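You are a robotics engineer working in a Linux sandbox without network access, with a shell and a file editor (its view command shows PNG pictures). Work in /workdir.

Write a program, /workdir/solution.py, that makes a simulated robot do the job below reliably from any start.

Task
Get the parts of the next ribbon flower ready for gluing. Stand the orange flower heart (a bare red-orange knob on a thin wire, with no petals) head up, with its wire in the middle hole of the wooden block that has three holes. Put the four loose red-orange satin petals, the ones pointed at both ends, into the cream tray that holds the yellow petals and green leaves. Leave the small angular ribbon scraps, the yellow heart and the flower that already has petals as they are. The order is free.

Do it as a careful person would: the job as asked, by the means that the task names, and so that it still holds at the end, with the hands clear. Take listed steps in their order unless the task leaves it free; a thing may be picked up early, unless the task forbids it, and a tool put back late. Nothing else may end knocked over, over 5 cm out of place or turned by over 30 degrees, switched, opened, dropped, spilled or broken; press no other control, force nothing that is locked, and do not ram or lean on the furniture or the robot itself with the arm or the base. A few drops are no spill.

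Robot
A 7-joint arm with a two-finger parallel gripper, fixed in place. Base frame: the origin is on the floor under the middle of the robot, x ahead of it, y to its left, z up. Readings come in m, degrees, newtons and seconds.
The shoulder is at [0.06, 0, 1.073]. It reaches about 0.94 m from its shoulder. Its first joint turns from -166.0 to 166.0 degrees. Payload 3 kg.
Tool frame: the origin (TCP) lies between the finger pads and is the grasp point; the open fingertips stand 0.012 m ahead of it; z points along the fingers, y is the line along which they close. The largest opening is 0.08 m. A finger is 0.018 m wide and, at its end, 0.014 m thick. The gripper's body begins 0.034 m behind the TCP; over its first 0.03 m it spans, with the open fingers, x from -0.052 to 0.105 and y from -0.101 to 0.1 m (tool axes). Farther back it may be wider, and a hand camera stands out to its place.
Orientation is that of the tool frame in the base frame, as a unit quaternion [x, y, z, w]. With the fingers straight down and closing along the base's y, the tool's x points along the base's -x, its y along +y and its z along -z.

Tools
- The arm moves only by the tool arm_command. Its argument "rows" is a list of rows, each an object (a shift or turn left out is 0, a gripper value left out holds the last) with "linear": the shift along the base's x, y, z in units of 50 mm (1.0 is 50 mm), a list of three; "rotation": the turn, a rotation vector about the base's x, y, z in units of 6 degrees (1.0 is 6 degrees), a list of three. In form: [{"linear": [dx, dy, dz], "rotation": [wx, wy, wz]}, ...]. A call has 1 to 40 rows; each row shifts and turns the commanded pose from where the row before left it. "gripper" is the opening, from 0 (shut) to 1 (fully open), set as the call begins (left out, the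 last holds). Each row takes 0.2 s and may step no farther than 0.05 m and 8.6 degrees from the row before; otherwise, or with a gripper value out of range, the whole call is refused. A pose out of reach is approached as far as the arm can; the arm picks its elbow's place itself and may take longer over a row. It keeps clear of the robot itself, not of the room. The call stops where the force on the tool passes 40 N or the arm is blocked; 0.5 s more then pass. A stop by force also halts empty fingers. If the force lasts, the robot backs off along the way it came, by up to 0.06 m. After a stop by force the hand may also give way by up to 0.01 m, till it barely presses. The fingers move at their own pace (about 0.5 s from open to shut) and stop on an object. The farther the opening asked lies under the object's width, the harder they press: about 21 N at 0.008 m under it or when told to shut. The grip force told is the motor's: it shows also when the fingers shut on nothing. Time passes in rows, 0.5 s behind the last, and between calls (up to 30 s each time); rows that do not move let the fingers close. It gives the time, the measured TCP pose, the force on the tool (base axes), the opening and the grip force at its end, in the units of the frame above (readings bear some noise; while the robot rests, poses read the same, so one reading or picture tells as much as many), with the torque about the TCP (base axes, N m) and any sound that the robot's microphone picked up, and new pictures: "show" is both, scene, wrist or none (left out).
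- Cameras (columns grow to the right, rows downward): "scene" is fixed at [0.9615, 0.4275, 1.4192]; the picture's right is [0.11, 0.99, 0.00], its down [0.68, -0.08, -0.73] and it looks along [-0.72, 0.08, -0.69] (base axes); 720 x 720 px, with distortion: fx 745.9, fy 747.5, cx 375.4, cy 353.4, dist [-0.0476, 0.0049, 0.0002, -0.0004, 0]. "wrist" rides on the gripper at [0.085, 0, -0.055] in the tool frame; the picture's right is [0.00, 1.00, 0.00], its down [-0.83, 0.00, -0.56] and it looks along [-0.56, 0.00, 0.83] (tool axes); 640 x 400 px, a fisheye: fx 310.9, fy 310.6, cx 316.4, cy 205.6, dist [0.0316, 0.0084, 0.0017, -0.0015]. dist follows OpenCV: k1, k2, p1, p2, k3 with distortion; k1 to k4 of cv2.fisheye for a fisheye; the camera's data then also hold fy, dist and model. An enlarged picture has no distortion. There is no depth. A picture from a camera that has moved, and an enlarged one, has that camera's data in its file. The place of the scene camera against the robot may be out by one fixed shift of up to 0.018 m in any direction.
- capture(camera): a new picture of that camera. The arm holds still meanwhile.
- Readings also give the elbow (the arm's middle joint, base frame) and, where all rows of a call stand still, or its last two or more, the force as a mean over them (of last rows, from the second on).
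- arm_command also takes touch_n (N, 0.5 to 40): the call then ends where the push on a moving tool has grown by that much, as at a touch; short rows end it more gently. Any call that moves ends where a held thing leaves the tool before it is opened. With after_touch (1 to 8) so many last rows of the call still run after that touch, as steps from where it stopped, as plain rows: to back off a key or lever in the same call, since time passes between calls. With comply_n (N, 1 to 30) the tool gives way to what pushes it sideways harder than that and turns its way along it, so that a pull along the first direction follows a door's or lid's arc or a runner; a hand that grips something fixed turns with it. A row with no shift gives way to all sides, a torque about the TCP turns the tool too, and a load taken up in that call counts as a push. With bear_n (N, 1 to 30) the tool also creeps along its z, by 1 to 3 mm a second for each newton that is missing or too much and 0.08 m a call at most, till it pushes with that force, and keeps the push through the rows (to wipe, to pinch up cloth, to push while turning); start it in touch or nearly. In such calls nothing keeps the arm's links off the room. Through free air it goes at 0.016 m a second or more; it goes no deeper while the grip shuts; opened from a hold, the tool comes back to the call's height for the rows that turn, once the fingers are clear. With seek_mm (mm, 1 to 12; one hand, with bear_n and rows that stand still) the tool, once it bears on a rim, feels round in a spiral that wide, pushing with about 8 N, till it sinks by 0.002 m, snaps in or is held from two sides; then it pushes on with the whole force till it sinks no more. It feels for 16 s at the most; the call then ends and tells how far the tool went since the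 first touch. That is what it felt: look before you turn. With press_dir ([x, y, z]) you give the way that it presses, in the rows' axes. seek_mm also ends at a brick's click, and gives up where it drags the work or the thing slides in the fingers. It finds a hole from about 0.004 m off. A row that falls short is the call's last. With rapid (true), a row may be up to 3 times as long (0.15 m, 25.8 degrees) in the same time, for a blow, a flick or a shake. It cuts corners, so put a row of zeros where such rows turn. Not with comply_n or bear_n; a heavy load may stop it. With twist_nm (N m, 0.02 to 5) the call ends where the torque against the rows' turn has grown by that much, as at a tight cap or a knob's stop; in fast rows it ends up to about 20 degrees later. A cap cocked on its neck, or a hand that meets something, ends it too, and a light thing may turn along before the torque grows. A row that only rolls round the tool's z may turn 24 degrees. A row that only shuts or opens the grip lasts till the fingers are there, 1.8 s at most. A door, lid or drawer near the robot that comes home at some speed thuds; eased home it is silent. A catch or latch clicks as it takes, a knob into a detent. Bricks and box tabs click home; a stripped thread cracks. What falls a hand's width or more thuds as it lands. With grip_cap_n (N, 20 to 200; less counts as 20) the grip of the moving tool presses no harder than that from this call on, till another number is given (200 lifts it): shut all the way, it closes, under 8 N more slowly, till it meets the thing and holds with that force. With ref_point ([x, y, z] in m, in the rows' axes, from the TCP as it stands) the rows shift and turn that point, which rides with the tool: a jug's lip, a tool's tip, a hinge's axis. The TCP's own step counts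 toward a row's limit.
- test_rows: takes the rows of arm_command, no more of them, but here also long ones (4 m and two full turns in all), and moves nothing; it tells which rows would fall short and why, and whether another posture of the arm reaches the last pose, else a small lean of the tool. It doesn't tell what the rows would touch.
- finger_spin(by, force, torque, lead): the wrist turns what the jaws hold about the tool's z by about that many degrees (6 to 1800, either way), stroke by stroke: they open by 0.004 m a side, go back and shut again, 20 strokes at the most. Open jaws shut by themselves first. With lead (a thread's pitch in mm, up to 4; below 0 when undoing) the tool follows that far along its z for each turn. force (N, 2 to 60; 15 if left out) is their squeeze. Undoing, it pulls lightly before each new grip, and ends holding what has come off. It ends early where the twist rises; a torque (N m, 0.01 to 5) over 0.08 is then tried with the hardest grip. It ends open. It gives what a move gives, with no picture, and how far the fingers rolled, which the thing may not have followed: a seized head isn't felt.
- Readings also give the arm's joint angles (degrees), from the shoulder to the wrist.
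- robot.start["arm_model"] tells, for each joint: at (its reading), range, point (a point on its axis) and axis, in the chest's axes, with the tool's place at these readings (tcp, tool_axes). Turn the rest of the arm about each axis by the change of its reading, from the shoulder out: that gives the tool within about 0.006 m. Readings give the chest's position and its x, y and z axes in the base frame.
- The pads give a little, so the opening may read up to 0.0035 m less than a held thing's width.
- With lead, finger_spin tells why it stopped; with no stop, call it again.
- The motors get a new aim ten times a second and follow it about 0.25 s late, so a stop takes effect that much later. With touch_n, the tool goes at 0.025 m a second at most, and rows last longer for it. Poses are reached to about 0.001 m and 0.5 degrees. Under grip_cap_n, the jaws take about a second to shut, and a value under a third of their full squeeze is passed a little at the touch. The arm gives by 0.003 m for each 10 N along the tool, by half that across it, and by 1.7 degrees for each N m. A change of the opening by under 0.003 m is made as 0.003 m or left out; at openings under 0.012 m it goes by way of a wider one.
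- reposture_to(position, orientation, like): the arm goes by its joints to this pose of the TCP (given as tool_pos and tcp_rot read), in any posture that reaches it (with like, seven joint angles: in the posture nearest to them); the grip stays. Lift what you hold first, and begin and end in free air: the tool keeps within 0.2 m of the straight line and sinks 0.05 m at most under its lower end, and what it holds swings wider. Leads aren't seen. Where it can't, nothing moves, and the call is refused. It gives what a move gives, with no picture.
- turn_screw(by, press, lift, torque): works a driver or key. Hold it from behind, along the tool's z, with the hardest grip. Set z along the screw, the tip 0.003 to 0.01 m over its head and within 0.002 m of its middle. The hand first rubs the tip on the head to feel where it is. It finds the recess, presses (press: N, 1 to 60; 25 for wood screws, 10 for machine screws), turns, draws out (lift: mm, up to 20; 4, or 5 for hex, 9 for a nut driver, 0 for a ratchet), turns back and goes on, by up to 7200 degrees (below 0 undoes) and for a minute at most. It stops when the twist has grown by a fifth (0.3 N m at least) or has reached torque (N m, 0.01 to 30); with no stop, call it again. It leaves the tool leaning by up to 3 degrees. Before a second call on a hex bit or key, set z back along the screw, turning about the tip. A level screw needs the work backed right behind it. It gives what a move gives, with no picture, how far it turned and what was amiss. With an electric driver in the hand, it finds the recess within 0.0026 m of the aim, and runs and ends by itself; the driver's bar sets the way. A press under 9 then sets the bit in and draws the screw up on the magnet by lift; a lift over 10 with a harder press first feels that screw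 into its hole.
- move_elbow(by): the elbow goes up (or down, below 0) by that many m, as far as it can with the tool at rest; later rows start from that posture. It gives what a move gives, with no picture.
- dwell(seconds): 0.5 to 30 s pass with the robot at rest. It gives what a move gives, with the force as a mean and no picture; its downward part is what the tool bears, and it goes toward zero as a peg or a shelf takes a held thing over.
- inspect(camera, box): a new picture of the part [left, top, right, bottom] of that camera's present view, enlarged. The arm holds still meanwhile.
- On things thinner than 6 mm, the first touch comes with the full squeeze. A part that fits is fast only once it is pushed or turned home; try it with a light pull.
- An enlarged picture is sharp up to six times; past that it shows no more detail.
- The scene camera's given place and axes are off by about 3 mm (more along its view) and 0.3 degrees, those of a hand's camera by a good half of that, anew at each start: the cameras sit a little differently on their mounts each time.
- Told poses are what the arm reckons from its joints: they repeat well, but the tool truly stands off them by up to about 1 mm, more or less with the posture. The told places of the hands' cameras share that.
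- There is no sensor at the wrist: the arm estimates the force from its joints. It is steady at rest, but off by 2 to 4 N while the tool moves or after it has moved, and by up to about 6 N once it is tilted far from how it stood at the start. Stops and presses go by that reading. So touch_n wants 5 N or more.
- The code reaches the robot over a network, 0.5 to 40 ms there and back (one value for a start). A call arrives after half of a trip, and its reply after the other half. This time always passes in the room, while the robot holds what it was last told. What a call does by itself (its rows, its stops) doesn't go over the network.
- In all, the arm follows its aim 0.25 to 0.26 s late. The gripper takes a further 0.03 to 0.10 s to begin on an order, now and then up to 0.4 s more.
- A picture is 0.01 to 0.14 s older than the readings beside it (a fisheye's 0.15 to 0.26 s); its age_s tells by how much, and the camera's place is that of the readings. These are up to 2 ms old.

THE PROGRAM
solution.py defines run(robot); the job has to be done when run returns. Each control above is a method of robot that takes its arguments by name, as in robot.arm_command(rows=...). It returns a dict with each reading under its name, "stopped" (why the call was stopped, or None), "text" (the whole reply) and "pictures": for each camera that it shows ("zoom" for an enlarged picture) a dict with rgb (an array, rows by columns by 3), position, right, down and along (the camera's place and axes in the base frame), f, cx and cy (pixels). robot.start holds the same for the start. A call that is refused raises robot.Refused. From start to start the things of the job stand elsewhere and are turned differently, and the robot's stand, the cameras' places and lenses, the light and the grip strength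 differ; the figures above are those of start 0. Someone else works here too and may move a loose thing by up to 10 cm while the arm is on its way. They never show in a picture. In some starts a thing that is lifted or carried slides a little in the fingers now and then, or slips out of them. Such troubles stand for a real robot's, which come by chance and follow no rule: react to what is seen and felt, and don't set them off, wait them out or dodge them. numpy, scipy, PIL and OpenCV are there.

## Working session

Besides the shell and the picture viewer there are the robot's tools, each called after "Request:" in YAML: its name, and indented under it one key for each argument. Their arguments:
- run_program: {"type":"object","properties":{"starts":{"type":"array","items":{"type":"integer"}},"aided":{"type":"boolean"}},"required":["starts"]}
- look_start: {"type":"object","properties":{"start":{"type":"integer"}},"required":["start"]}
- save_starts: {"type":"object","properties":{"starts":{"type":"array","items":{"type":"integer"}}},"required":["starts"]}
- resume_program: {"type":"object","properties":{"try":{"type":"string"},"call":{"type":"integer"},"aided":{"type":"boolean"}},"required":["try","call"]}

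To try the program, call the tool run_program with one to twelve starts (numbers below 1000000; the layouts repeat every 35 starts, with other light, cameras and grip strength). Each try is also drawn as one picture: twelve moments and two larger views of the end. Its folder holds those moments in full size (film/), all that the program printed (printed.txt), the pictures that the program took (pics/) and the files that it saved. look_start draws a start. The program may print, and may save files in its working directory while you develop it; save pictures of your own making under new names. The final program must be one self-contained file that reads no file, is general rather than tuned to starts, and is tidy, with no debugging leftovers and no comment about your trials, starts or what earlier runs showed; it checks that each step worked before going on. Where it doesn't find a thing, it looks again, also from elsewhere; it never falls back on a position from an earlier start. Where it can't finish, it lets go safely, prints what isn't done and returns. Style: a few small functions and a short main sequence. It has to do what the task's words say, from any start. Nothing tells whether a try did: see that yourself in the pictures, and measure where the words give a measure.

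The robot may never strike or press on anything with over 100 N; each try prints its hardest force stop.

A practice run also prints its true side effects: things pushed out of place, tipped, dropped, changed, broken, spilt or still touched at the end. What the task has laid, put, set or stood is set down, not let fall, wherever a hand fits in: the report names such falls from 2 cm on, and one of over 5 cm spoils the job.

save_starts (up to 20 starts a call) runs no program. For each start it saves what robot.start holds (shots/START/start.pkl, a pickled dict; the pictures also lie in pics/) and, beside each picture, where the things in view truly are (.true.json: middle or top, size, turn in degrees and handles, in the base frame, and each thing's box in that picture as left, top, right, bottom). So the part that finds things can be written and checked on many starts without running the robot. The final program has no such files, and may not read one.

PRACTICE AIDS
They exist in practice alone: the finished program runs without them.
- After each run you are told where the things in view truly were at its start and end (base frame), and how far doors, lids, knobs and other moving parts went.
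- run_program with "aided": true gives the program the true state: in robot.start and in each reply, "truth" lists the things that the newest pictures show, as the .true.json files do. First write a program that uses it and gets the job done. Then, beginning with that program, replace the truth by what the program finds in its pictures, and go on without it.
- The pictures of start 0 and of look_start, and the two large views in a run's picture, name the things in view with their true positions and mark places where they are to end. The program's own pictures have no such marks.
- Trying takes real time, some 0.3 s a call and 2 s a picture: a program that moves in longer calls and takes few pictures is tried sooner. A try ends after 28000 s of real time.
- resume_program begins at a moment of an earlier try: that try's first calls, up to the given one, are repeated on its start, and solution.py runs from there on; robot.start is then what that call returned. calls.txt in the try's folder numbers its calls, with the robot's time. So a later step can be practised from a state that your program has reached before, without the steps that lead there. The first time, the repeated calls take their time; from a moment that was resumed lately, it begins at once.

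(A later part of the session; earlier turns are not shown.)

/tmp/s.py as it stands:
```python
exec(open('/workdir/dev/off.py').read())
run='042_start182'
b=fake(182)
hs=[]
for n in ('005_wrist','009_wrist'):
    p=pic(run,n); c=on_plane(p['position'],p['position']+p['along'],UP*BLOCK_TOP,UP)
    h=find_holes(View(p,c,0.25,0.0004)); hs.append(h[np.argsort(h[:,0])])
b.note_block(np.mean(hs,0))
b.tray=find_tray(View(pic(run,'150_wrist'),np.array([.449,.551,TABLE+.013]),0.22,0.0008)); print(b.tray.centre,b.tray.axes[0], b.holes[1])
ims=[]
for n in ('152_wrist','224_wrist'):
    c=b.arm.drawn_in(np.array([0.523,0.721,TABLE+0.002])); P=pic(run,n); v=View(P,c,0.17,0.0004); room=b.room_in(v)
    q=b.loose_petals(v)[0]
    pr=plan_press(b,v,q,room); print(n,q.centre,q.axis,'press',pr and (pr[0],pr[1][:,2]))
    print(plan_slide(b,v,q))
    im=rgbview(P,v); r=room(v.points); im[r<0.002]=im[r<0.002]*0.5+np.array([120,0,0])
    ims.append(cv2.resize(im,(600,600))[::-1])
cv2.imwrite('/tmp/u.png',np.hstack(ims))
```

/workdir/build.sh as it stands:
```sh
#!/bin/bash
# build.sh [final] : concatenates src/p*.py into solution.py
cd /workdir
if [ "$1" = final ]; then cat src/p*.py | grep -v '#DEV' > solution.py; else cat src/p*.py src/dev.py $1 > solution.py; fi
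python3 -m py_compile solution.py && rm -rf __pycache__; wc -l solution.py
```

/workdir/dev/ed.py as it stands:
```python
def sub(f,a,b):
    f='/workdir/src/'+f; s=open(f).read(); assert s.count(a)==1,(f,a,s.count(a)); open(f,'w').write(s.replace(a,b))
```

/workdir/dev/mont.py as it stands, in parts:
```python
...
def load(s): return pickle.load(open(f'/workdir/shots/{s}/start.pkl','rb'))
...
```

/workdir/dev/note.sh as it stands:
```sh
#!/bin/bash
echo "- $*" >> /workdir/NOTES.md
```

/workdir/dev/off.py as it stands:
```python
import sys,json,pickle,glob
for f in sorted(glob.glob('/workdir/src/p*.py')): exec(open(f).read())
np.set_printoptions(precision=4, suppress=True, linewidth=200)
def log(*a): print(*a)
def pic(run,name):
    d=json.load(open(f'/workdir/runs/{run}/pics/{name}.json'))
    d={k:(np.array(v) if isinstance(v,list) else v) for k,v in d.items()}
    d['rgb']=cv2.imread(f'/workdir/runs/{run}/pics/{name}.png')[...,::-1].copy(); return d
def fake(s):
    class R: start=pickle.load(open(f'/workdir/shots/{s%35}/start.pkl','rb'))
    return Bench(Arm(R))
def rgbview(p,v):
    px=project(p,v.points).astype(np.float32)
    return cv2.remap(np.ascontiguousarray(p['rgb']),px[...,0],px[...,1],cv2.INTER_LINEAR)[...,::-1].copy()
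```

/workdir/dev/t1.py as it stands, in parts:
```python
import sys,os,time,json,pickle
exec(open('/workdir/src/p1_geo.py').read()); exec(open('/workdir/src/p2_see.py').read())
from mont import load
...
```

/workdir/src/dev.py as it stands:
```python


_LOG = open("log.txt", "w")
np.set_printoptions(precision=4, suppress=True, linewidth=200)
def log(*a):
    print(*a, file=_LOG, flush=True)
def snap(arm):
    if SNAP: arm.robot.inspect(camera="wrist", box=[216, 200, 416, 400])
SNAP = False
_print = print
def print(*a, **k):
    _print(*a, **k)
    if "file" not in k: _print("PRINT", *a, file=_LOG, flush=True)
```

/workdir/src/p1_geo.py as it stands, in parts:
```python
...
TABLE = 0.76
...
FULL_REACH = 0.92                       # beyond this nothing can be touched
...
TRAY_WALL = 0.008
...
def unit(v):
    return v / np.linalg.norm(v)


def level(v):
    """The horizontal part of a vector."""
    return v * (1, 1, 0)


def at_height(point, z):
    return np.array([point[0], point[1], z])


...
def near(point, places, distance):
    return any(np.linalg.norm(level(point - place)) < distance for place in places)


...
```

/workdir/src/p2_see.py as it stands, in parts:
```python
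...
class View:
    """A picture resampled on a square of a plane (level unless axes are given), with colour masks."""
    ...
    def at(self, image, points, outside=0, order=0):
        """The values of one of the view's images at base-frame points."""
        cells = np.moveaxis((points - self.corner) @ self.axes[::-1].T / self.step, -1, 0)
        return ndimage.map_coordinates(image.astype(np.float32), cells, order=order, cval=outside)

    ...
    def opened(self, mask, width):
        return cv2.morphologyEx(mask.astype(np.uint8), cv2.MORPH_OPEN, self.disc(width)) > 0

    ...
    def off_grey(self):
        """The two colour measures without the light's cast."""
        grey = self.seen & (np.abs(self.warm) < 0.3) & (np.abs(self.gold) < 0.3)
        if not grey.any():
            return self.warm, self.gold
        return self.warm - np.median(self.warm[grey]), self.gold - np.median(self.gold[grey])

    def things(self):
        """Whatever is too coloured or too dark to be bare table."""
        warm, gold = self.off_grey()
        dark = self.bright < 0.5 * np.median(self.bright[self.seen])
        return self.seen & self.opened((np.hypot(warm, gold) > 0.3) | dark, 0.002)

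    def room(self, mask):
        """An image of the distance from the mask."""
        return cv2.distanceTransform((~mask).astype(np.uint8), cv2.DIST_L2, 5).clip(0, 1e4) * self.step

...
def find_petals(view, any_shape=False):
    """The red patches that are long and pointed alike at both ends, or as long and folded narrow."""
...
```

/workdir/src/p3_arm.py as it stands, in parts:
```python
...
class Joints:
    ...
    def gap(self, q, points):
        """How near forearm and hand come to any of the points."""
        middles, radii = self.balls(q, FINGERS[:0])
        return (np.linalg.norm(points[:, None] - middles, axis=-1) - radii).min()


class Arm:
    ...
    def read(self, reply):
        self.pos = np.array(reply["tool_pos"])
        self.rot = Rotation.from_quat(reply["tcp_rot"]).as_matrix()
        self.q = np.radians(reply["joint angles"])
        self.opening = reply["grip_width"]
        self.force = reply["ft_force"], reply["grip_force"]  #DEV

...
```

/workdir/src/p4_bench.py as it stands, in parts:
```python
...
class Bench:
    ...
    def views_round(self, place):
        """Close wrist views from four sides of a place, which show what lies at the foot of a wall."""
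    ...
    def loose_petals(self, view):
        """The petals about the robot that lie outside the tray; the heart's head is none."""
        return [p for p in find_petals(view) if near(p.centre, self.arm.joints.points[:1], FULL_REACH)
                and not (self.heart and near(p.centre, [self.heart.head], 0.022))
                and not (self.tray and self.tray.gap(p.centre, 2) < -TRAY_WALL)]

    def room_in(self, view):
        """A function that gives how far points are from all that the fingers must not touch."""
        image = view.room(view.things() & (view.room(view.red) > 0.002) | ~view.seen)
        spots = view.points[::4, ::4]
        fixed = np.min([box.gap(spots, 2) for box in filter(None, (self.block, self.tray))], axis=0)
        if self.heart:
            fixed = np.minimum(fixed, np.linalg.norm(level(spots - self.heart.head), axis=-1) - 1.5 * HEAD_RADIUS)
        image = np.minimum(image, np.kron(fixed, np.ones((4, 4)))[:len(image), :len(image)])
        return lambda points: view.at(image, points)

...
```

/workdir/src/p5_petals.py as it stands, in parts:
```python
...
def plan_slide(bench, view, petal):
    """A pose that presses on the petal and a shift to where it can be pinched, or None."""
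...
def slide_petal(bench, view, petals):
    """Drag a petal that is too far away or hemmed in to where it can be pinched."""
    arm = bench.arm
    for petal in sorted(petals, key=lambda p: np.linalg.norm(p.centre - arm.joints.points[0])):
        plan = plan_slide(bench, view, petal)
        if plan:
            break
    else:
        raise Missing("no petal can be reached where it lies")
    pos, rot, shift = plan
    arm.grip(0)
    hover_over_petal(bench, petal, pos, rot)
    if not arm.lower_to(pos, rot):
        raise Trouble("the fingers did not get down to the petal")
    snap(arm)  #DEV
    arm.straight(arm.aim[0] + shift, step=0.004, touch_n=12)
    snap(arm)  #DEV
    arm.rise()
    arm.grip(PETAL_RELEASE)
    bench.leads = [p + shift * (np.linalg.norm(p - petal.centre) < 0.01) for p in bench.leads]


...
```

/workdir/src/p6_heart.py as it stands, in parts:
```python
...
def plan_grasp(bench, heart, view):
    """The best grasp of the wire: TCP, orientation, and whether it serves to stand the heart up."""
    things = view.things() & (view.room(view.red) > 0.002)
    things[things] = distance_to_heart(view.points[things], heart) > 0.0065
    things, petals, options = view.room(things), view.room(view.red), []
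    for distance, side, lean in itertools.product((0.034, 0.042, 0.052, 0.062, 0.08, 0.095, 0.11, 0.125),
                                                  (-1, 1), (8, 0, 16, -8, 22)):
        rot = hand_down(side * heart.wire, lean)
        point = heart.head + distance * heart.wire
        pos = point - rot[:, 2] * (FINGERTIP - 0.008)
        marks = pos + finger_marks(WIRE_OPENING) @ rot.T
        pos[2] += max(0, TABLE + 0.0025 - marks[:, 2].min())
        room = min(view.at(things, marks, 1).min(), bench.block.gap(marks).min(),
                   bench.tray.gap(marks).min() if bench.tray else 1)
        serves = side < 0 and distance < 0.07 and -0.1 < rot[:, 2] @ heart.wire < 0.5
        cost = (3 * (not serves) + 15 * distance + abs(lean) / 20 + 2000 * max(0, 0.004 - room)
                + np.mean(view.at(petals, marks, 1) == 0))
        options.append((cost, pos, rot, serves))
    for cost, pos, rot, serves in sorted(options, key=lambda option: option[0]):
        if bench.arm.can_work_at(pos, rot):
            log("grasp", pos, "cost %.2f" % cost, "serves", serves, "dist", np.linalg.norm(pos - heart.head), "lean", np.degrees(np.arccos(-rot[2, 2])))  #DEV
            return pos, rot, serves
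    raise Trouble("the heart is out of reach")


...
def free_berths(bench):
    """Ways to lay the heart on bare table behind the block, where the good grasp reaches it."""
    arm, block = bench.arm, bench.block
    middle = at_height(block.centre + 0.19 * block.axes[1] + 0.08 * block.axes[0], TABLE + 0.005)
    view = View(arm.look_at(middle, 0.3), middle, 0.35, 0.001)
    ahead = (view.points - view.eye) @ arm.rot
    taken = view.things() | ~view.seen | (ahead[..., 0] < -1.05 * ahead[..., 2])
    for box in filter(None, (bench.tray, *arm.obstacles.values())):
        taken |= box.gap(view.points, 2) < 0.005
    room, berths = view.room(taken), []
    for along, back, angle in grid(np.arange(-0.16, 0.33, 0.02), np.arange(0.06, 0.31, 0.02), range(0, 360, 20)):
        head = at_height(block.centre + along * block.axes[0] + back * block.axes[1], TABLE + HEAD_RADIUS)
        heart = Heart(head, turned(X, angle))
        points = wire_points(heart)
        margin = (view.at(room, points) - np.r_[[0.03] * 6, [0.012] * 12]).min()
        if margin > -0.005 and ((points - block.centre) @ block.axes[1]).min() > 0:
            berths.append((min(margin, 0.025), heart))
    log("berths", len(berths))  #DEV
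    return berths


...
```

View /tmp/u.png

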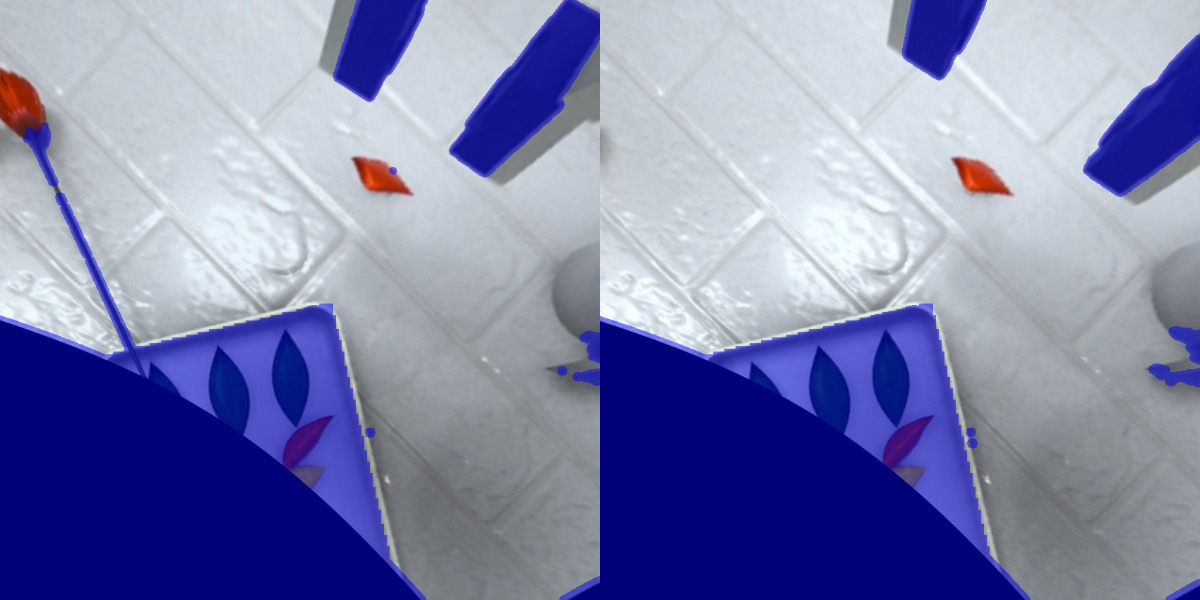

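```bash
cd /workdir && cp -r src /tmp/src_v3 && cat > /tmp/e.py <<'E'
exec(open('/workdir/dev/ed.py').read())
sub('p2_see.py','''        """Whatever is too coloured or too dark to be bare table."""
        warm, gold = self.off_grey()
        dark = self.bright < 0.5 * np.median(self.bright[self.seen])
        return self.seen & self.opened((np.hypot(warm, gold) > 0.3) | dark, 0.002)
''','''        """Whatever is too coloured or too dark to be bare table, but for red things and their blurred edges."""
        warm, gold = self.off_grey()
        dark = self.bright < 0.5 * np.median(self.bright[self.seen])
        red = self.room(self.red) <= np.where(warm > 0.15, 0.007, 0.002)
        return self.seen & self.opened((np.hypot(warm, gold) > 0.3) | dark, 0.002) & ~red
''')
sub('p4_bench.py','view.room(view.things() & (view.room(view.red) > 0.002) | ~view.seen)','view.room(view.things() | ~view.seen)')
sub('p6_heart.py','things = view.things() & (view.room(view.red) > 0.002)','things = view.things()')
sub('p6_heart.py','taken = view.things() | ~view.seen |','taken = view.things() | view.red | ~view.seen |')
sub('p5_petals.py','''    for petal in sorted(petals, key=lambda p: np.linalg.norm(p.centre - arm.joints.points[0])):
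        plan = plan_slide(bench, view, petal)
        if plan:
            break
    else:
''','''    views = itertools.chain([view], bench.views_round(petals[0].centre))
    for view, petal in ((view, petal) for view in views for petal in bench.loose_petals(view)):
        plan = plan_slide(bench, view, petal)
        if plan:
            break
    else:
''')
sub('p4_bench.py','''        """The petals about the robot that lie outside the tray; the heart's head is none."""
        return [p for p in find_petals(view) if near(p.centre, self.arm.joints.points[:1], FULL_REACH)
                and not (self.heart and near(p.centre, [self.heart.head], 0.022))
                and not (self.tray and self.tray.gap(p.centre, 2) < -TRAY_WALL)]
''','''        """The petals in reach that lie outside the tray, the nearest first; the heart's head is none."""
        shoulder = self.arm.joints.points[0]
        petals = [p for p in find_petals(view) if near(p.centre, [shoulder], FULL_REACH)
                  and not (self.heart and near(p.centre, [self.heart.head], 0.022))
                  and not (self.tray and self.tray.gap(p.centre, 2) < -TRAY_WALL)]
        return sorted(petals, key=lambda p: np.linalg.norm(p.centre - shoulder))
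''')
E
python3 /tmp/e.py; grep -n "things()" src/*.py; cat > /tmp/fr.py <<'E'
exec(open('/workdir/dev/off.py').read())
import os
from multiprocessing import Pool
def old(v):
    warm, gold = v.off_grey(); dark = v.bright < 0.5*np.median(v.bright[v.seen])
    return v.seen & v.opened((np.hypot(warm, gold) > 0.3) | dark, 0.002) & (v.room(v.red)>0.002)
def job(d):
    run=os.path.basename(d); out=[]
    for f in sorted(glob.glob(d+'/pics/*_wrist.json')):
        j=json.load(open(f))
        if not 0.915<j['position'][2]<0.93 or abs(j['along'][2]+0.83)>0.03: continue
        n=os.path.basename(f)[:-5]; p=pic(run,n)
        fw=unit(level(p['along'])); c=at_height(p['position']+0.072*fw,TABLE+.002)
        v=View(p,c,0.17,0.0004); ro,rn=v.room(old(v)),v.room(v.things())
        for q in find_petals(v):
            if v.at(v.room(v.yellow|v.green),q.centre[None])[0]<0.045: continue
            out.append((run,n,q.centre[:2].round(3).tolist(),float(v.at(ro,q.points).min()),float(v.at(rn,q.points).min())))
    return out
with Pool(8) as P: R=sum(P.map(job,sorted(glob.glob('/workdir/runs/0[34]*'))),[])
print(len(R),'old<5mm',sum(r[3]<0.005 for r in R),'new<5mm',sum(r[4]<0.005 for r in R))
for r in R:
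    if r[4]<0.005: print(r)
from collections import Counter; print(Counter(r[0] for r in R if r[3]<0.005))
E
OMP_NUM_THREADS=1 python3 /tmp/fr.py; python3 /tmp/s.py | grep "press\|slide"
```

```text
src/p4_bench.py:146:        image = view.room(view.things() | ~view.seen)
src/p6_heart.py:42:    things = view.things()
src/p6_heart.py:113:    taken = view.things() | view.red | ~view.seen | (ahead[..., 0] < -1.05 * ahead[..., 2])
524 old<5mm 29 new<5mm 3
('036_start147', '149_wrist', [0.316, 0.765], 0.0020787599496543407, 0.002157519804313779)
('036_start147', '154_wrist', [0.315, 0.766], 0.0020787599496543407, 0.0022399998269975185)
('041_start176', '071_wrist', [0.659, 0.475], 0.0020787599496543407, 0.0020787599496543407)
Counter({'042_start182': 8, '036_start147': 6, '037_start167': 5, '038_start167': 4, '040_start167': 3, '036_start145': 1, '037_start156': 1, '041_start176': 1})
152_wrist [0.5232 0.7213 0.762 ] [-0.8609  0.5088  0.    ] press (array([0.5245, 0.7235, 0.7755]), array([ 0.2197,  0.3423, -0.9135]))
slide [0.5232 0.7213 0.762 ] by [-0.065 -0.045  0.   ] lean 24 least 0.0195 cost 0.084
224_wrist [0.5233 0.7211 0.762 ] [-0.8607  0.5091  0.    ] press (array([0.5247, 0.7232, 0.7755]), array([ 0.2198,  0.3422, -0.9135]))
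slide [0.5233 0.7211 0.762 ] by [-0.065 -0.045  0.   ] lean 24 least 0.0192 cost 0.084
```

```bash
cd /workdir && ./build.sh final; grep -n "DEV\|snap(" solution.py; awk 'length>120' solution.py; cp solution.py /tmp/final_043.py; dev/note.sh "182 cause: pink fringe speck on petal counted as obstacle -> things() drops fringe; slide tries views_round. FINAL v4 = /tmp/final_043.py (v3 src in /tmp/src_v3)"
```

```text
1394 solution.py
```

Request:
run_program:
  starts: [182,187,188,189,190,191]

```text
start 182: the program ran to its end; ended at 424 s after 221 calls; force stops 0; side effects: none; picture: runs/043_start182/film.png
truly, at the start (base frame, m): flower heart middle [0.361, 0.676, 0.775], turned -146.0 degrees; centre flower stand hole top [0.255, 0.509, 0.772], turned 45.0 degrees; ribbon petal middle [0.549, 0.654, 0.761], its own corners [[0.561, 0.658, 0.76], [0.543, 0.662, 0.761], [0.538, 0.652, 0.761], [0.557, 0.646, 0.761]], 100% lying open; petal tray top [0.449, 0.551, 0.764], turned -166.0 degrees; ribbon petal middle [0.524, 0.721, 0.762], its own corners [[0.513, 0.717, 0.762], [0.52, 0.713, 0.762], [0.543, 0.712, 0.76], [0.514, 0.734, 0.76]], 100% lying open; ribbon petal middle [0.505, 0.662, 0.762], its own corners [[0.496, 0.67, 0.761], [0.503, 0.652, 0.762], [0.513, 0.658, 0.761], [0.507, 0.672, 0.761]], 100% lying open; ribbon petal middle [0.551, 0.688, 0.761], its own corners [[0.56, 0.694, 0.762], [0.546, 0.699, 0.761], [0.539, 0.684, 0.76], [0.552, 0.679, 0.76]], 100% lying open; ribbon petal middle [0.435, 0.498, 0.766], its own corners [[0.426, 0.492, 0.766], [0.446, 0.489, 0.765], [0.448, 0.502, 0.765], [0.425, 0.507, 0.764]], 100% lying open; ribbon petal middle [0.493, 0.506, 0.766], its own corners [[0.495, 0.517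, 0.765], [0.479, 0.503, 0.765], [0.488, 0.494, 0.765], [0.506, 0.509, 0.764]], 100% lying open; ribbon petal middle [0.425, 0.532, 0.766], its own corners [[0.43, 0.542, 0.766], [0.411, 0.533, 0.765], [0.416, 0.521, 0.765], [0.438, 0.53, 0.765]], 100% lying open; flower stand middle [0.255, 0.509, 0.785], turned 45.0 degrees; ribbon petal middle [0.472, 0.547, 0.766], its own corners [[0.464, 0.536, 0.765], [0.485, 0.548, 0.765], [0.479, 0.559, 0.765], [0.461, 0.549, 0.765]], 100% lying open; petal tray middle [0.449, 0.551, 0.768], turned -166.0 degrees; ribbon offcut middle [0.689, 0.338, 0.761], its own corners [[0.671, 0.334, 0.762], [0.688, 0.324, 0.762], [0.702, 0.345, 0.761], [0.695, 0.349, 0.761]], 100% lying open; sponge middle [0.725, 0.258, 0.776]; ribbon leaf middle [0.403, 0.59, 0.766], its own corners [[0.392, 0.601, 0.765], [0.402, 0.574, 0.765], [0.415, 0.579, 0.765], [0.405, 0.606, 0.765]], 100% lying open
truly, at the end (base frame, m): flower heart middle [0.249, 0.51, 0.864], turned -164.0 degrees; centre flower stand hole top [0.255, 0.509, 0.772], turned 45.0 degrees; ribbon petal middle [0.469, 0.52, 0.767], its own corners [[0.479, 0.513, 0.766], [0.471, 0.529, 0.765], [0.461, 0.527, 0.766], [0.47, 0.509, 0.765]], 93% lying open; petal tray top [0.449, 0.551, 0.764], turned -166.0 degrees; ribbon petal middle [0.438, 0.518, 0.768], its own corners [[0.439, 0.508, 0.765], [0.444, 0.513, 0.765], [0.451, 0.535, 0.768], [0.424, 0.509, 0.769]], 98% lying open; ribbon petal middle [0.439, 0.559, 0.767], its own corners [[0.431, 0.568, 0.765], [0.437, 0.55, 0.765], [0.445, 0.555, 0.765], [0.44, 0.569, 0.765]], 96% lying open; ribbon petal middle [0.475, 0.571, 0.769], its own corners [[0.477, 0.58, 0.766], [0.465, 0.572, 0.765], [0.469, 0.561, 0.767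], [0.481, 0.569, 0.765]], 86% lying open; ribbon petal middle [0.425, 0.532, 0.766], its own corners [[0.43, 0.542, 0.766], [0.411, 0.533, 0.765], [0.416, 0.521, 0.765], [0.438, 0.53, 0.765]], 100% lying open; ribbon petal middle [0.472, 0.547, 0.766], its own corners [[0.464, 0.536, 0.765], [0.485, 0.548, 0.765], [0.479, 0.559, 0.765], [0.461, 0.549, 0.765]], 100% lying open; petal tray middle [0.449, 0.551, 0.768], turned -166.0 degrees; ribbon petal middle [0.435, 0.498, 0.766], its own corners [[0.426, 0.492, 0.766], [0.446, 0.489, 0.765], [0.448, 0.502, 0.765], [0.425, 0.507, 0.764]], 100% lying open; ribbon leaf middle [0.438, 0.598, 0.766], its own corners [[0.427, 0.611, 0.765], [0.433, 0.582, 0.765], [0.449, 0.586, 0.765], [0.442, 0.614, 0.765]], 100% lying open; ribbon leaf middle [0.403, 0.59, 0.766], its own corners [[0.392, 0.602, 0.765], [0.402, 0.574, 0.765], [0.415, 0.579, 0.765], [0.405, 0.606, 0.765]], 100% lying open; ribbon petal middle [0.493, 0.506, 0.766], its own corners [[0.495, 0.517, 0.765], [0.479, 0.503, 0.765], [0.488, 0.494, 0.765], [0.506, 0.509, 0.764]], 100% lying open; ribbon leaf middle [0.471, 0.607, 0.766], its own corners [[0.463, 0.621, 0.764], [0.466, 0.591, 0.765], [0.48, 0.593, 0.767], [0.477, 0.622, 0.765]], 100% lying open; flower stand middle [0.255, 0.509, 0.785], turned 45.0 degrees

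start 187: the program ran to its end; ended at 352 s after 182 calls; force stops 0; side effects: none; picture: runs/043_start187/film.png
truly, at the start (base frame, m): flower heart middle [0.704, 0.426, 0.781], turned 37.0 degrees; centre flower stand hole top [0.254, 0.509, 0.772], turned 45.0 degrees; ribbon petal middle [0.549, 0.654, 0.761], its own corners [[0.56, 0.658, 0.76], [0.543, 0.663, 0.761], [0.538, 0.652, 0.761], [0.557, 0.646, 0.761]], 100% lying open; petal tray top [0.57, 0.5, 0.764], turned 40.0 degrees; ribbon petal middle [0.524, 0.722, 0.762], its own corners [[0.513, 0.718, 0.762], [0.52, 0.713, 0.762], [0.543, 0.712, 0.76], [0.513, 0.735, 0.76]], 100% lying open; ribbon petal middle [0.505, 0.662, 0.762], its own corners [[0.496, 0.67, 0.761], [0.503, 0.653, 0.762], [0.513, 0.659, 0.761], [0.507, 0.672, 0.761]], 100% lying open; ribbon petal middle [0.551, 0.688, 0.761], its own corners [[0.559, 0.694, 0.762], [0.545, 0.699, 0.761], [0.539, 0.684, 0.76], [0.552, 0.679, 0.76]], 100% lying open; sponge middle [0.725, 0.258, 0.776]; ribbon offcut middle [0.689, 0.338, 0.761], its own corners [[0.671, 0.334, 0.762], [0.688, 0.324, 0.762], [0.702, 0.345, 0.761], [0.695, 0.349, 0.761]], 100% lying open; ribbon leaf middle [0.575, 0.44, 0.766], its own corners [[0.588, 0.431, 0.764], [0.573, 0.456, 0.765], [0.561, 0.448, 0.767], [0.577, 0.424, 0.765]], 100% lying open
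truly, at the end (base frame, m): flower heart middle [0.254, 0.516, 0.864], turned -156.0 degrees; centre flower stand hole top [0.254, 0.509, 0.772], turned 45.0 degrees; ribbon petal middle [0.539, 0.519, 0.767], its own corners [[0.55, 0.514, 0.766], [0.539, 0.528, 0.765], [0.53, 0.524, 0.766], [0.543, 0.508, 0.766]], 94% lying open; petal tray top [0.57, 0.5, 0.764], turned 40.0 degrees; ribbon petal middle [0.606, 0.507, 0.769], its own corners [[0.609, 0.515, 0.765], [0.602, 0.512, 0.765], [0.588, 0.495, 0.77], [0.622, 0.51, 0.769]], 97% lying open; ribbon petal middle [0.587, 0.497, 0.767], its own corners [[0.577, 0.504, 0.765], [0.589, 0.489, 0.765], [0.595, 0.495, 0.765], [0.586, 0.507, 0.765]], 91% lying open; ribbon petal middle [0.559, 0.474, 0.768], its own corners [[0.553, 0.481, 0.766], [0.553, 0.467, 0.765], [0.565, 0.464, 0.767], [0.566, 0.478, 0.765]], 90% lying open; ribbon petal middle [0.548, 0.494, 0.766], its own corners [[0.55, 0.507, 0.765], [0.537, 0.487, 0.765], [0.547, 0.48, 0.765], [0.559, 0.496, 0.765]], 100% lying open; petal tray middle [0.57, 0.5, 0.768], turned 40.0 degrees; ribbon petal middle [0.584, 0.528, 0.766], its own corners [[0.584, 0.517, 0.766], [0.597, 0.533, 0.765], [0.587, 0.541, 0.765], [0.571, 0.523, 0.765]], 100% lying open; ribbon leaf middle [0.601, 0.462, 0.766], its own corners [[0.617, 0.456, 0.765], [0.598, 0.479, 0.765], [0.586, 0.469, 0.765], [0.605, 0.446, 0.765]], 100% lying open; ribbon leaf middle [0.575, 0.44, 0.766], its own corners [[0.588, 0.431, 0.764], [0.573, 0.456, 0.765], [0.561, 0.448, 0.767], [0.577, 0.424, 0.765]], 100% lying open; ribbon petal middle [0.511, 0.522, 0.766], its own corners [[0.514, 0.511, 0.765], [0.522, 0.53, 0.765], [0.511, 0.535, 0.765], [0.501, 0.513, 0.764]], 100% lying open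; ribbon petal middle [0.56, 0.554, 0.766], its own corners [[0.566, 0.563, 0.766], [0.546, 0.557, 0.765], [0.55, 0.545, 0.765], [0.573, 0.55, 0.764]], 100% lying open; ribbon leaf middle [0.629, 0.485, 0.766], its own corners [[0.644, 0.479, 0.765], [0.623, 0.5, 0.765], [0.613, 0.49, 0.765], [0.634, 0.469, 0.765]], 100% lying open; ribbon roll middle [0.721, 0.571, 0.772], turned -45.0 degrees

start 188: the program ran to its end; ended at 289 s after 185 calls; force stops 0; side effects: none; picture: runs/043_start188/film.png
truly, at the start (base frame, m): flower heart middle [0.394, 0.563, 0.775], turned -141.0 degrees; centre flower stand hole top [0.29, 0.403, 0.772], turned 45.0 degrees; ribbon petal middle [0.584, 0.548, 0.761], its own corners [[0.596, 0.552, 0.76], [0.579, 0.556, 0.761], [0.573, 0.546, 0.761], [0.593, 0.54, 0.761]], 100% lying open; petal tray top [0.493, 0.448, 0.764], turned -160.0 degrees; ribbon petal middle [0.56, 0.615, 0.762], its own corners [[0.549, 0.611, 0.762], [0.555, 0.607, 0.762], [0.579, 0.606, 0.76], [0.549, 0.628, 0.76]], 100% lying open; ribbon petal middle [0.54, 0.556, 0.762], its own corners [[0.531, 0.564, 0.761], [0.538, 0.546, 0.762], [0.549, 0.552, 0.761], [0.543, 0.566, 0.761]], 100% lying open; ribbon petal middle [0.586, 0.582, 0.761], its own corners [[0.595, 0.588, 0.762], [0.581, 0.593, 0.761], [0.575, 0.578, 0.76], [0.588, 0.573, 0.76]], 100% lying open; ribbon petal middle [0.485, 0.394, 0.766], its own corners [[0.476, 0.387, 0.766], [0.496, 0.386, 0.765], [0.497, 0.399, 0.765], [0.473, 0.402, 0.764]], 100% lying open; ribbon offcut middle [0.724, 0.232, 0.761], its own corners [[0.706, 0.228, 0.762], [0.724, 0.218, 0.762], [0.737, 0.239, 0.761], [0.73, 0.243, 0.761]], 100% lying open; sponge middle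 [0.76, 0.152, 0.776]; ribbon petal middle [0.541, 0.407, 0.766], its own corners [[0.542, 0.418, 0.765], [0.528, 0.403, 0.765], [0.537, 0.395, 0.765], [0.554, 0.412, 0.764]], 100% lying open; ribbon petal middle [0.471, 0.426, 0.766], its own corners [[0.474, 0.437, 0.766], [0.457, 0.426, 0.765], [0.463, 0.415, 0.765], [0.484, 0.426, 0.765]], 100% lying open; flower stand middle [0.29, 0.403, 0.785], turned 45.0 degrees; ribbon petal middle [0.516, 0.446, 0.766], its own corners [[0.509, 0.434, 0.765], [0.529, 0.448, 0.765], [0.522, 0.459, 0.765], [0.505, 0.447, 0.765]], 100% lying open; petal tray middle [0.493, 0.448, 0.768], turned -160.0 degrees; ribbon leaf middle [0.443, 0.482, 0.766], its own corners [[0.431, 0.492, 0.765], [0.444, 0.465, 0.765], [0.456, 0.472, 0.765], [0.443, 0.498, 0.765]], 100% lying open
truly, at the end (base frame, m): flower heart middle [0.291, 0.407, 0.864], turned -32.0 degrees; centre flower stand hole top [0.29, 0.403, 0.772], turned 45.0 degrees; ribbon petal middle [0.517, 0.47, 0.768], its own corners [[0.519, 0.481, 0.766], [0.508, 0.467, 0.766], [0.513, 0.46, 0.765], [0.527, 0.475, 0.766]], 89% lying open; petal tray top [0.493, 0.448, 0.764], turned -160.0 degrees; ribbon petal middle [0.516, 0.408, 0.768], its own corners [[0.51, 0.4, 0.765], [0.518, 0.4, 0.765], [0.537, 0.411, 0.767], [0.5, 0.412, 0.767]], 100% lying open; ribbon petal middle [0.461, 0.441, 0.768], its own corners [[0.453, 0.433, 0.764], [0.47, 0.441, 0.767], [0.465, 0.448, 0.767], [0.452, 0.442, 0.765]], 90% lying open; ribbon petal middle [0.481, 0.452, 0.768], its own corners [[0.491, 0.45, 0.767], [0.482, 0.462, 0.765], [0.471, 0.458, 0.767], [0.478, 0.446, 0.764]], 95% lying open; ribbon petal middle [0.485, 0.394, 0.766], its own corners [[0.476, 0.387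, 0.766], [0.496, 0.385, 0.765], [0.497, 0.399, 0.765], [0.473, 0.401, 0.764]], 100% lying open; ribbon offcut middle [0.724, 0.232, 0.761], its own corners [[0.706, 0.228, 0.762], [0.724, 0.218, 0.762], [0.737, 0.239, 0.761], [0.73, 0.243, 0.761]], 100% lying open; sponge middle [0.76, 0.152, 0.776]; ribbon petal middle [0.541, 0.407, 0.766], its own corners [[0.542, 0.418, 0.765], [0.528, 0.403, 0.765], [0.537, 0.395, 0.765], [0.554, 0.412, 0.764]], 100% lying open; ribbon petal middle [0.471, 0.426, 0.766], its own corners [[0.474, 0.437, 0.766], [0.457, 0.426, 0.765], [0.463, 0.415, 0.765], [0.484, 0.426, 0.765]], 100% lying open; flower stand middle [0.29, 0.403, 0.785], turned 45.0 degrees; ribbon petal middle [0.516, 0.446, 0.766], its own corners [[0.509, 0.434, 0.765], [0.529, 0.448, 0.765], [0.522, 0.459, 0.765], [0.505, 0.447, 0.765]], 100% lying open; petal tray middle [0.493, 0.448, 0.768], turned -160.0 degrees; ribbon leaf middle [0.443, 0.482, 0.766], its own corners [[0.431, 0.492, 0.765], [0.443, 0.465, 0.765], [0.456, 0.472, 0.765], [0.443, 0.498, 0.765]], 100% lying open

start 189: the program ran to its end; ended at 216 s after 135 calls; force stops 0; side effects: none; picture: runs/043_start189/film.png
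truly, at the start (base frame, m): flower heart middle [0.52, 0.313, 0.775], turned -22.0 degrees; centre flower stand hole top [0.255, 0.438, 0.772], turned 45.0 degrees; ribbon petal middle [0.549, 0.583, 0.761], its own corners [[0.561, 0.587, 0.76], [0.543, 0.592, 0.761], [0.538, 0.581, 0.761], [0.557, 0.575, 0.761]], 100% lying open; petal tray top [0.575, 0.456, 0.764], turned -42.0 degrees; ribbon petal middle [0.524, 0.651, 0.762], its own corners [[0.513, 0.647, 0.762], [0.52, 0.642, 0.762], [0.543, 0.642, 0.76], [0.514, 0.664, 0.76]], 100% lying open; ribbon petal middle [0.505, 0.591, 0.762], its own corners [[0.496, 0.599, 0.761], [0.503, 0.582, 0.762], [0.513, 0.588, 0.761], [0.507, 0.601, 0.761]], 100% lying open; ribbon petal middle [0.551, 0.617, 0.761], its own corners [[0.56, 0.623, 0.762], [0.546, 0.628, 0.761], [0.539, 0.613, 0.76], [0.552, 0.608, 0.76]], 100% lying open; ribbon leaf middle [0.568, 0.396, 0.766], its own corners [[0.565, 0.381, 0.765], [0.582, 0.404, 0.765], [0.57, 0.412, 0.765], [0.554, 0.389, 0.765]], 100% lying open; ribbon leaf middle [0.542, 0.42, 0.766], its own corners [[0.537, 0.404, 0.765], [0.558, 0.426, 0.765], [0.546, 0.436, 0.765], [0.526, 0.414, 0.765]], 100% lying open; ribbon leaf middle [0.516, 0.443, 0.766], its own corners [[0.509, 0.429, 0.764], [0.532, 0.447, 0.765], [0.522, 0.458, 0.767], [0.5, 0.439, 0.765]], 100% lying open; flower stand middle [0.255, 0.438, 0.785], turned 45.0 degrees; ribbon offcut middle [0.689, 0.267, 0.761], its own corners [[0.671, 0.263, 0.762], [0.688, 0.253, 0.762], [0.702, 0.274, 0.761], [0.695, 0.278, 0.761]], 100% lying open; sponge middle [0.725, 0.187, 0.776]
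truly, at the end (base frame, m): flower heart middle [0.255, 0.442, 0.864], turned 143.0 degrees; centre flower stand hole top [0.255, 0.438, 0.772], turned 45.0 degrees; ribbon petal middle [0.568, 0.491, 0.767], its own corners [[0.58, 0.493, 0.766], [0.563, 0.499, 0.765], [0.557, 0.491, 0.766], [0.576, 0.484, 0.766]], 92% lying open; petal tray top [0.575, 0.456, 0.764], turned -42.0 degrees; ribbon petal middle [0.576, 0.441, 0.769], its own corners [[0.578, 0.432, 0.765], [0.582, 0.439, 0.765], [0.584, 0.46, 0.768], [0.564, 0.429, 0.768]], 93% lying open; ribbon petal middle [0.602, 0.488, 0.767], its own corners [[0.592, 0.494, 0.765], [0.604, 0.479, 0.765], [0.61, 0.485, 0.765], [0.601, 0.497, 0.765]], 92% lying open; ribbon petal middle [0.548, 0.452, 0.768], its own corners [[0.557, 0.45, 0.766], [0.548, 0.462, 0.765], [0.536, 0.456, 0.767], [0.545, 0.445, 0.764]], 92% lying open; ribbon petal middle [0.565, 0.477, 0.766], its own corners [[0.579, 0.477, 0.765], [0.558, 0.488, 0.765], [0.551, 0.477, 0.765], [0.569, 0.467, 0.765]], 100% lying open; petal tray middle [0.575, 0.456, 0.768], turned -42.0 degrees; ribbon leaf middle [0.542, 0.42, 0.766], its own corners [[0.537, 0.404, 0.765], [0.558, 0.426, 0.765], [0.546, 0.436, 0.765], [0.526, 0.414, 0.765]], 100% lying open; ribbon petal middle [0.604, 0.447, 0.766], its own corners [[0.593, 0.445, 0.766], [0.611, 0.435, 0.766], [0.618, 0.445, 0.764], [0.598, 0.459, 0.764]], 100% lying open; ribbon leaf middle [0.516, 0.443, 0.766], its own corners [[0.509, 0.429, 0.764], [0.532, 0.447, 0.765], [0.522, 0.458, 0.767], [0.5, 0.439, 0.765]], 100% lying open; ribbon leaf middle [0.568, 0.396, 0.766], its own corners [[0.565, 0.381, 0.765], [0.582, 0.404, 0.765], [0.57, 0.412, 0.765], [0.553, 0.389, 0.765]], 100% lying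 open; ribbon petal middle [0.626, 0.474, 0.766], its own corners [[0.637, 0.469, 0.766], [0.628, 0.488, 0.765], [0.616, 0.483, 0.765], [0.625, 0.46, 0.764]], 100% lying open; ribbon petal middle [0.588, 0.518, 0.766], its own corners [[0.578, 0.513, 0.765], [0.598, 0.508, 0.765], [0.601, 0.52, 0.765], [0.578, 0.527, 0.764]], 100% lying open; ribbon end middle [0.653, 0.579, 0.772], its own corners [[0.625, 0.599, 0.76], [0.618, 0.543, 0.76], [0.614, 0.545, 0.785], [0.625, 0.599, 0.785]], 16% lying open

start 190: the program ran to its end; ended at 249 s after 145 calls; force stops 0; side effects: none; picture: runs/043_start190/film.png
truly, at the start (base frame, m): flower heart middle [0.404, 0.49, 0.775], turned -112.0 degrees; ribbon petal middle [0.584, 0.548, 0.761], its own corners [[0.596, 0.552, 0.76], [0.578, 0.557, 0.761], [0.573, 0.546, 0.761], [0.593, 0.54, 0.761]], 100% lying open; petal tray top [0.546, 0.435, 0.764], turned -132.0 degrees; ribbon petal middle [0.559, 0.616, 0.762], its own corners [[0.549, 0.611, 0.762], [0.555, 0.607, 0.762], [0.578, 0.606, 0.76], [0.549, 0.629, 0.76]], 100% lying open; ribbon petal middle [0.54, 0.556, 0.762], its own corners [[0.531, 0.564, 0.761], [0.538, 0.547, 0.762], [0.548, 0.553, 0.761], [0.542, 0.566, 0.761]], 100% lying open; ribbon petal middle [0.586, 0.582, 0.761], its own corners [[0.595, 0.588, 0.762], [0.581, 0.593, 0.761], [0.574, 0.578, 0.76], [0.588, 0.573, 0.76]], 100% lying open; flower stand middle [0.29, 0.403, 0.785], turned 45.0 degrees; flower heart middle [0.26, 0.681, 0.766], turned 45.0 degrees; ribbon offcut middle [0.224, 0.781, 0.761], its own corners [[0.214, 0.796, 0.762], [0.211, 0.782, 0.762], [0.234, 0.77, 0.761], [0.235, 0.776, 0.761]], 100% lying open; lamp head middle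 [0.477, 0.742, 1.133], turned to 0.0 degrees (shut 0.0, open 55.0); ribbon flower middle [0.191, 0.87, 0.775], turned -45.0 degrees
truly, at the end (base frame, m): flower heart middle [0.288, 0.404, 0.864], turned 56.0 degrees; centre flower stand hole top [0.29, 0.403, 0.772], turned 45.0 degrees; ribbon petal middle [0.542, 0.46, 0.768], its own corners [[0.538, 0.45, 0.765], [0.551, 0.462, 0.766], [0.547, 0.47, 0.765], [0.531, 0.456, 0.767]], 87% lying open; petal tray top [0.547, 0.435, 0.764], turned -133.0 degrees; ribbon petal middle [0.533, 0.433, 0.768], its own corners [[0.523, 0.431, 0.765], [0.53, 0.427, 0.765], [0.552, 0.425, 0.767], [0.521, 0.445, 0.768]], 98% lying open; ribbon petal middle [0.585, 0.448, 0.767], its own corners [[0.589, 0.458, 0.764], [0.576, 0.444, 0.767], [0.584, 0.441, 0.764], [0.594, 0.452, 0.767]], 83% lying open; ribbon petal middle [0.581, 0.415, 0.768], its own corners [[0.591, 0.418, 0.766], [0.577, 0.425, 0.765], [0.569, 0.414, 0.767], [0.581, 0.407, 0.764]], 96% lying open; ribbon petal middle [0.537, 0.406, 0.766], its own corners [[0.536, 0.417, 0.766], [0.525, 0.399, 0.766], [0.536, 0.392, 0.764], [0.549, 0.412, 0.764]], 100% lying open; petal tray middle [0.547, 0.435, 0.768], turned -133.0 degrees; ribbon petal middle [0.567, 0.445, 0.766], its own corners [[0.567, 0.431, 0.765], [0.578, 0.452, 0.765], [0.567, 0.459, 0.765], [0.557, 0.441, 0.765]], 100% lying open; ribbon petal middle [0.564, 0.384, 0.766], its own corners [[0.559, 0.373, 0.766], [0.578, 0.382, 0.765], [0.573, 0.394, 0.765], [0.551, 0.385, 0.764]], 100% lying open; ribbon leaf middle [0.511, 0.468, 0.766], its own corners [[0.495, 0.473, 0.765], [0.516, 0.452, 0.765], [0.527, 0.464, 0.765], [0.505, 0.484, 0.765]], 100% lying open; ribbon leaf middle [0.487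, 0.443, 0.766], its own corners [[0.471, 0.446, 0.765], [0.495, 0.428, 0.765], [0.503, 0.44, 0.765], [0.479, 0.457, 0.765]], 100% lying open; ribbon leaf middle [0.534, 0.495, 0.766], its own corners [[0.519, 0.501, 0.764], [0.538, 0.478, 0.765], [0.548, 0.488, 0.767], [0.529, 0.51, 0.765]], 100% lying open; ribbon petal middle [0.608, 0.422, 0.766], its own corners [[0.603, 0.432, 0.765], [0.598, 0.412, 0.765], [0.61, 0.409, 0.765], [0.617, 0.432, 0.764]], 100% lying open; ribbon end middle [0.688, 0.544, 0.772], its own corners [[0.66, 0.563, 0.76], [0.653, 0.508, 0.76], [0.649, 0.51, 0.785], [0.66, 0.563, 0.785]], 16% lying open
truly, parts that move: lamp head turns from 0 (shut) to 55 (open) degrees: 0 at the start, 0 to 0 on the way, 0 at the end

start 191: the program ran to its end; ended at 537 s after 259 calls; force stops 0; side effects: none; picture: runs/043_start191/film.png
truly, at the start (base frame, m): flower heart middle [0.319, 0.59, 0.775], turned -113.0 degrees; centre flower stand hole top [0.254, 0.509, 0.772], turned 45.0 degrees; ribbon petal middle [0.549, 0.654, 0.761], its own corners [[0.56, 0.658, 0.76], [0.543, 0.663, 0.761], [0.538, 0.652, 0.761], [0.557, 0.646, 0.761]], 100% lying open; petal tray top [0.46, 0.531, 0.764], turned -134.0 degrees; ribbon petal middle [0.524, 0.722, 0.762], its own corners [[0.513, 0.718, 0.762], [0.52, 0.713, 0.762], [0.543, 0.712, 0.76], [0.513, 0.735, 0.76]], 100% lying open; ribbon petal middle [0.505, 0.662, 0.762], its own corners [[0.496, 0.67, 0.761], [0.503, 0.653, 0.762], [0.513, 0.659, 0.761], [0.507, 0.672, 0.761]], 100% lying open; ribbon petal middle [0.551, 0.688, 0.761], its own corners [[0.559, 0.694, 0.762], [0.545, 0.699, 0.761], [0.539, 0.684, 0.76], [0.552, 0.679, 0.76]], 100%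 lying open; flower stand middle [0.254, 0.509, 0.785], turned 45.0 degrees
truly, at the end (base frame, m): flower heart middle [0.259, 0.51, 0.864], turned 17.0 degrees; centre flower stand hole top [0.254, 0.509, 0.772], turned 45.0 degrees; ribbon petal middle [0.491, 0.509, 0.767], its own corners [[0.503, 0.51, 0.766], [0.487, 0.517, 0.765], [0.481, 0.509, 0.766], [0.499, 0.501, 0.766]], 99% lying open; petal tray top [0.459, 0.531, 0.764], turned -133.0 degrees; ribbon petal middle [0.427, 0.51, 0.768], its own corners [[0.427, 0.5, 0.765], [0.433, 0.506, 0.765], [0.44, 0.527, 0.767], [0.413, 0.501, 0.769]], 95% lying open; ribbon petal middle [0.444, 0.531, 0.767], its own corners [[0.432, 0.531, 0.765], [0.449, 0.524, 0.765], [0.451, 0.532, 0.765], [0.438, 0.538, 0.765]], 96% lying open; ribbon petal middle [0.468, 0.556, 0.769], its own corners [[0.473, 0.549, 0.766], [0.475, 0.564, 0.765], [0.464, 0.567, 0.766], [0.462, 0.552, 0.765]], 87% lying open; ribbon petal middle [0.45, 0.501, 0.766], its own corners [[0.448, 0.512, 0.766], [0.437, 0.495, 0.766], [0.448, 0.487, 0.764], [0.461, 0.507, 0.764]], 100% lying open; petal tray middle [0.459, 0.531, 0.768], turned -133.0 degrees; ribbon petal middle [0.48, 0.539, 0.766], its own corners [[0.48, 0.526, 0.765], [0.491, 0.547, 0.765], [0.48, 0.553, 0.765], [0.47, 0.536, 0.765]], 100% lying open; ribbon petal middle [0.476, 0.479, 0.766], its own corners [[0.472, 0.469, 0.766], [0.491, 0.477, 0.765], [0.485, 0.489, 0.765], [0.463, 0.48, 0.764]], 100% lying open; ribbon leaf middle [0.422, 0.563, 0.766], its own corners [[0.406, 0.568, 0.765], [0.428, 0.548, 0.765], [0.438, 0.559, 0.765], [0.416, 0.579, 0.765]], 100% lying open; ribbon leaf middle [0.399, 0.537, 0.766], its own corners [[0.383, 0.54, 0.765], [0.407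, 0.523, 0.765], [0.415, 0.535, 0.765], [0.391, 0.552, 0.765]], 100% lying open; ribbon petal middle [0.521, 0.517, 0.766], its own corners [[0.516, 0.527, 0.765], [0.511, 0.507, 0.765], [0.523, 0.504, 0.765], [0.53, 0.527, 0.764]], 100% lying open; ribbon leaf middle [0.447, 0.589, 0.766], its own corners [[0.432, 0.596, 0.764], [0.451, 0.573, 0.765], [0.461, 0.583, 0.767], [0.442, 0.605, 0.765]], 100% lying open; flower stand middle [0.254, 0.509, 0.785], turned 45.0 degrees
Looking again: the heart is out of reach
Looking again: there is no clear route
```

```bash
cd /workdir && dev/note.sh "run 043 FINAL v4 (182 again,187-191): 6/6, no stops; 191 retries 'heart out of reach','no clear route'"; cat > /tmp/q.py <<'E'
exec(open('/workdir/dev/off.py').read())
import os
run='043_start191'
for f in sorted(glob.glob(f'/workdir/runs/{run}/pics/*.json')):
    n=os.path.basename(f)[:-5]
    if int(n[:3])>165:
        j=json.load(open(f)); print(n, np.round(j['position'],2) if 'wrist' in n else '', end='; ')
E
python3 /tmp/q.py
```

```text
167_wrist [0.4  0.71 0.87]; 170_wrist [0.37 0.45 0.88]; 178_wrist [0.4  0.45 0.99]; 181_wrist [0.2  0.62 0.96]; 183_wrist [0.24 0.68 0.96]; 186_scene ; 187_zoom ; 190_wrist [0.33 0.43 1.01]; 194_wrist [0.16 0.56 1.01]; 196_zoom ; 198_wrist [0.2  0.61 0.96]; 200_wrist [0.24 0.68 0.96]; 202_wrist [0.37 0.47 1.06]; 208_wrist [0.28 0.61 0.88]; 223_wrist [0.49 0.64 0.96]; 226_wrist [0.68 0.47 0.96]; 232_wrist [0.52 0.68 0.87]; 251_scene ; 252_zoom ; 255_wrist [0.33 0.43 1.01]; 258_wrist [0.16 0.56 1.01]; 261_zoom ; 263_wrist [0.49 0.64 0.95]; 266_wrist [0.68 0.47 0.95]; 272_wrist [0.52 0.68 0.87]; 282_zoom ; 286_zoom ; 289_zoom ; 298_wrist [0.4  0.45 0.99]; 299_zoom ; 
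```

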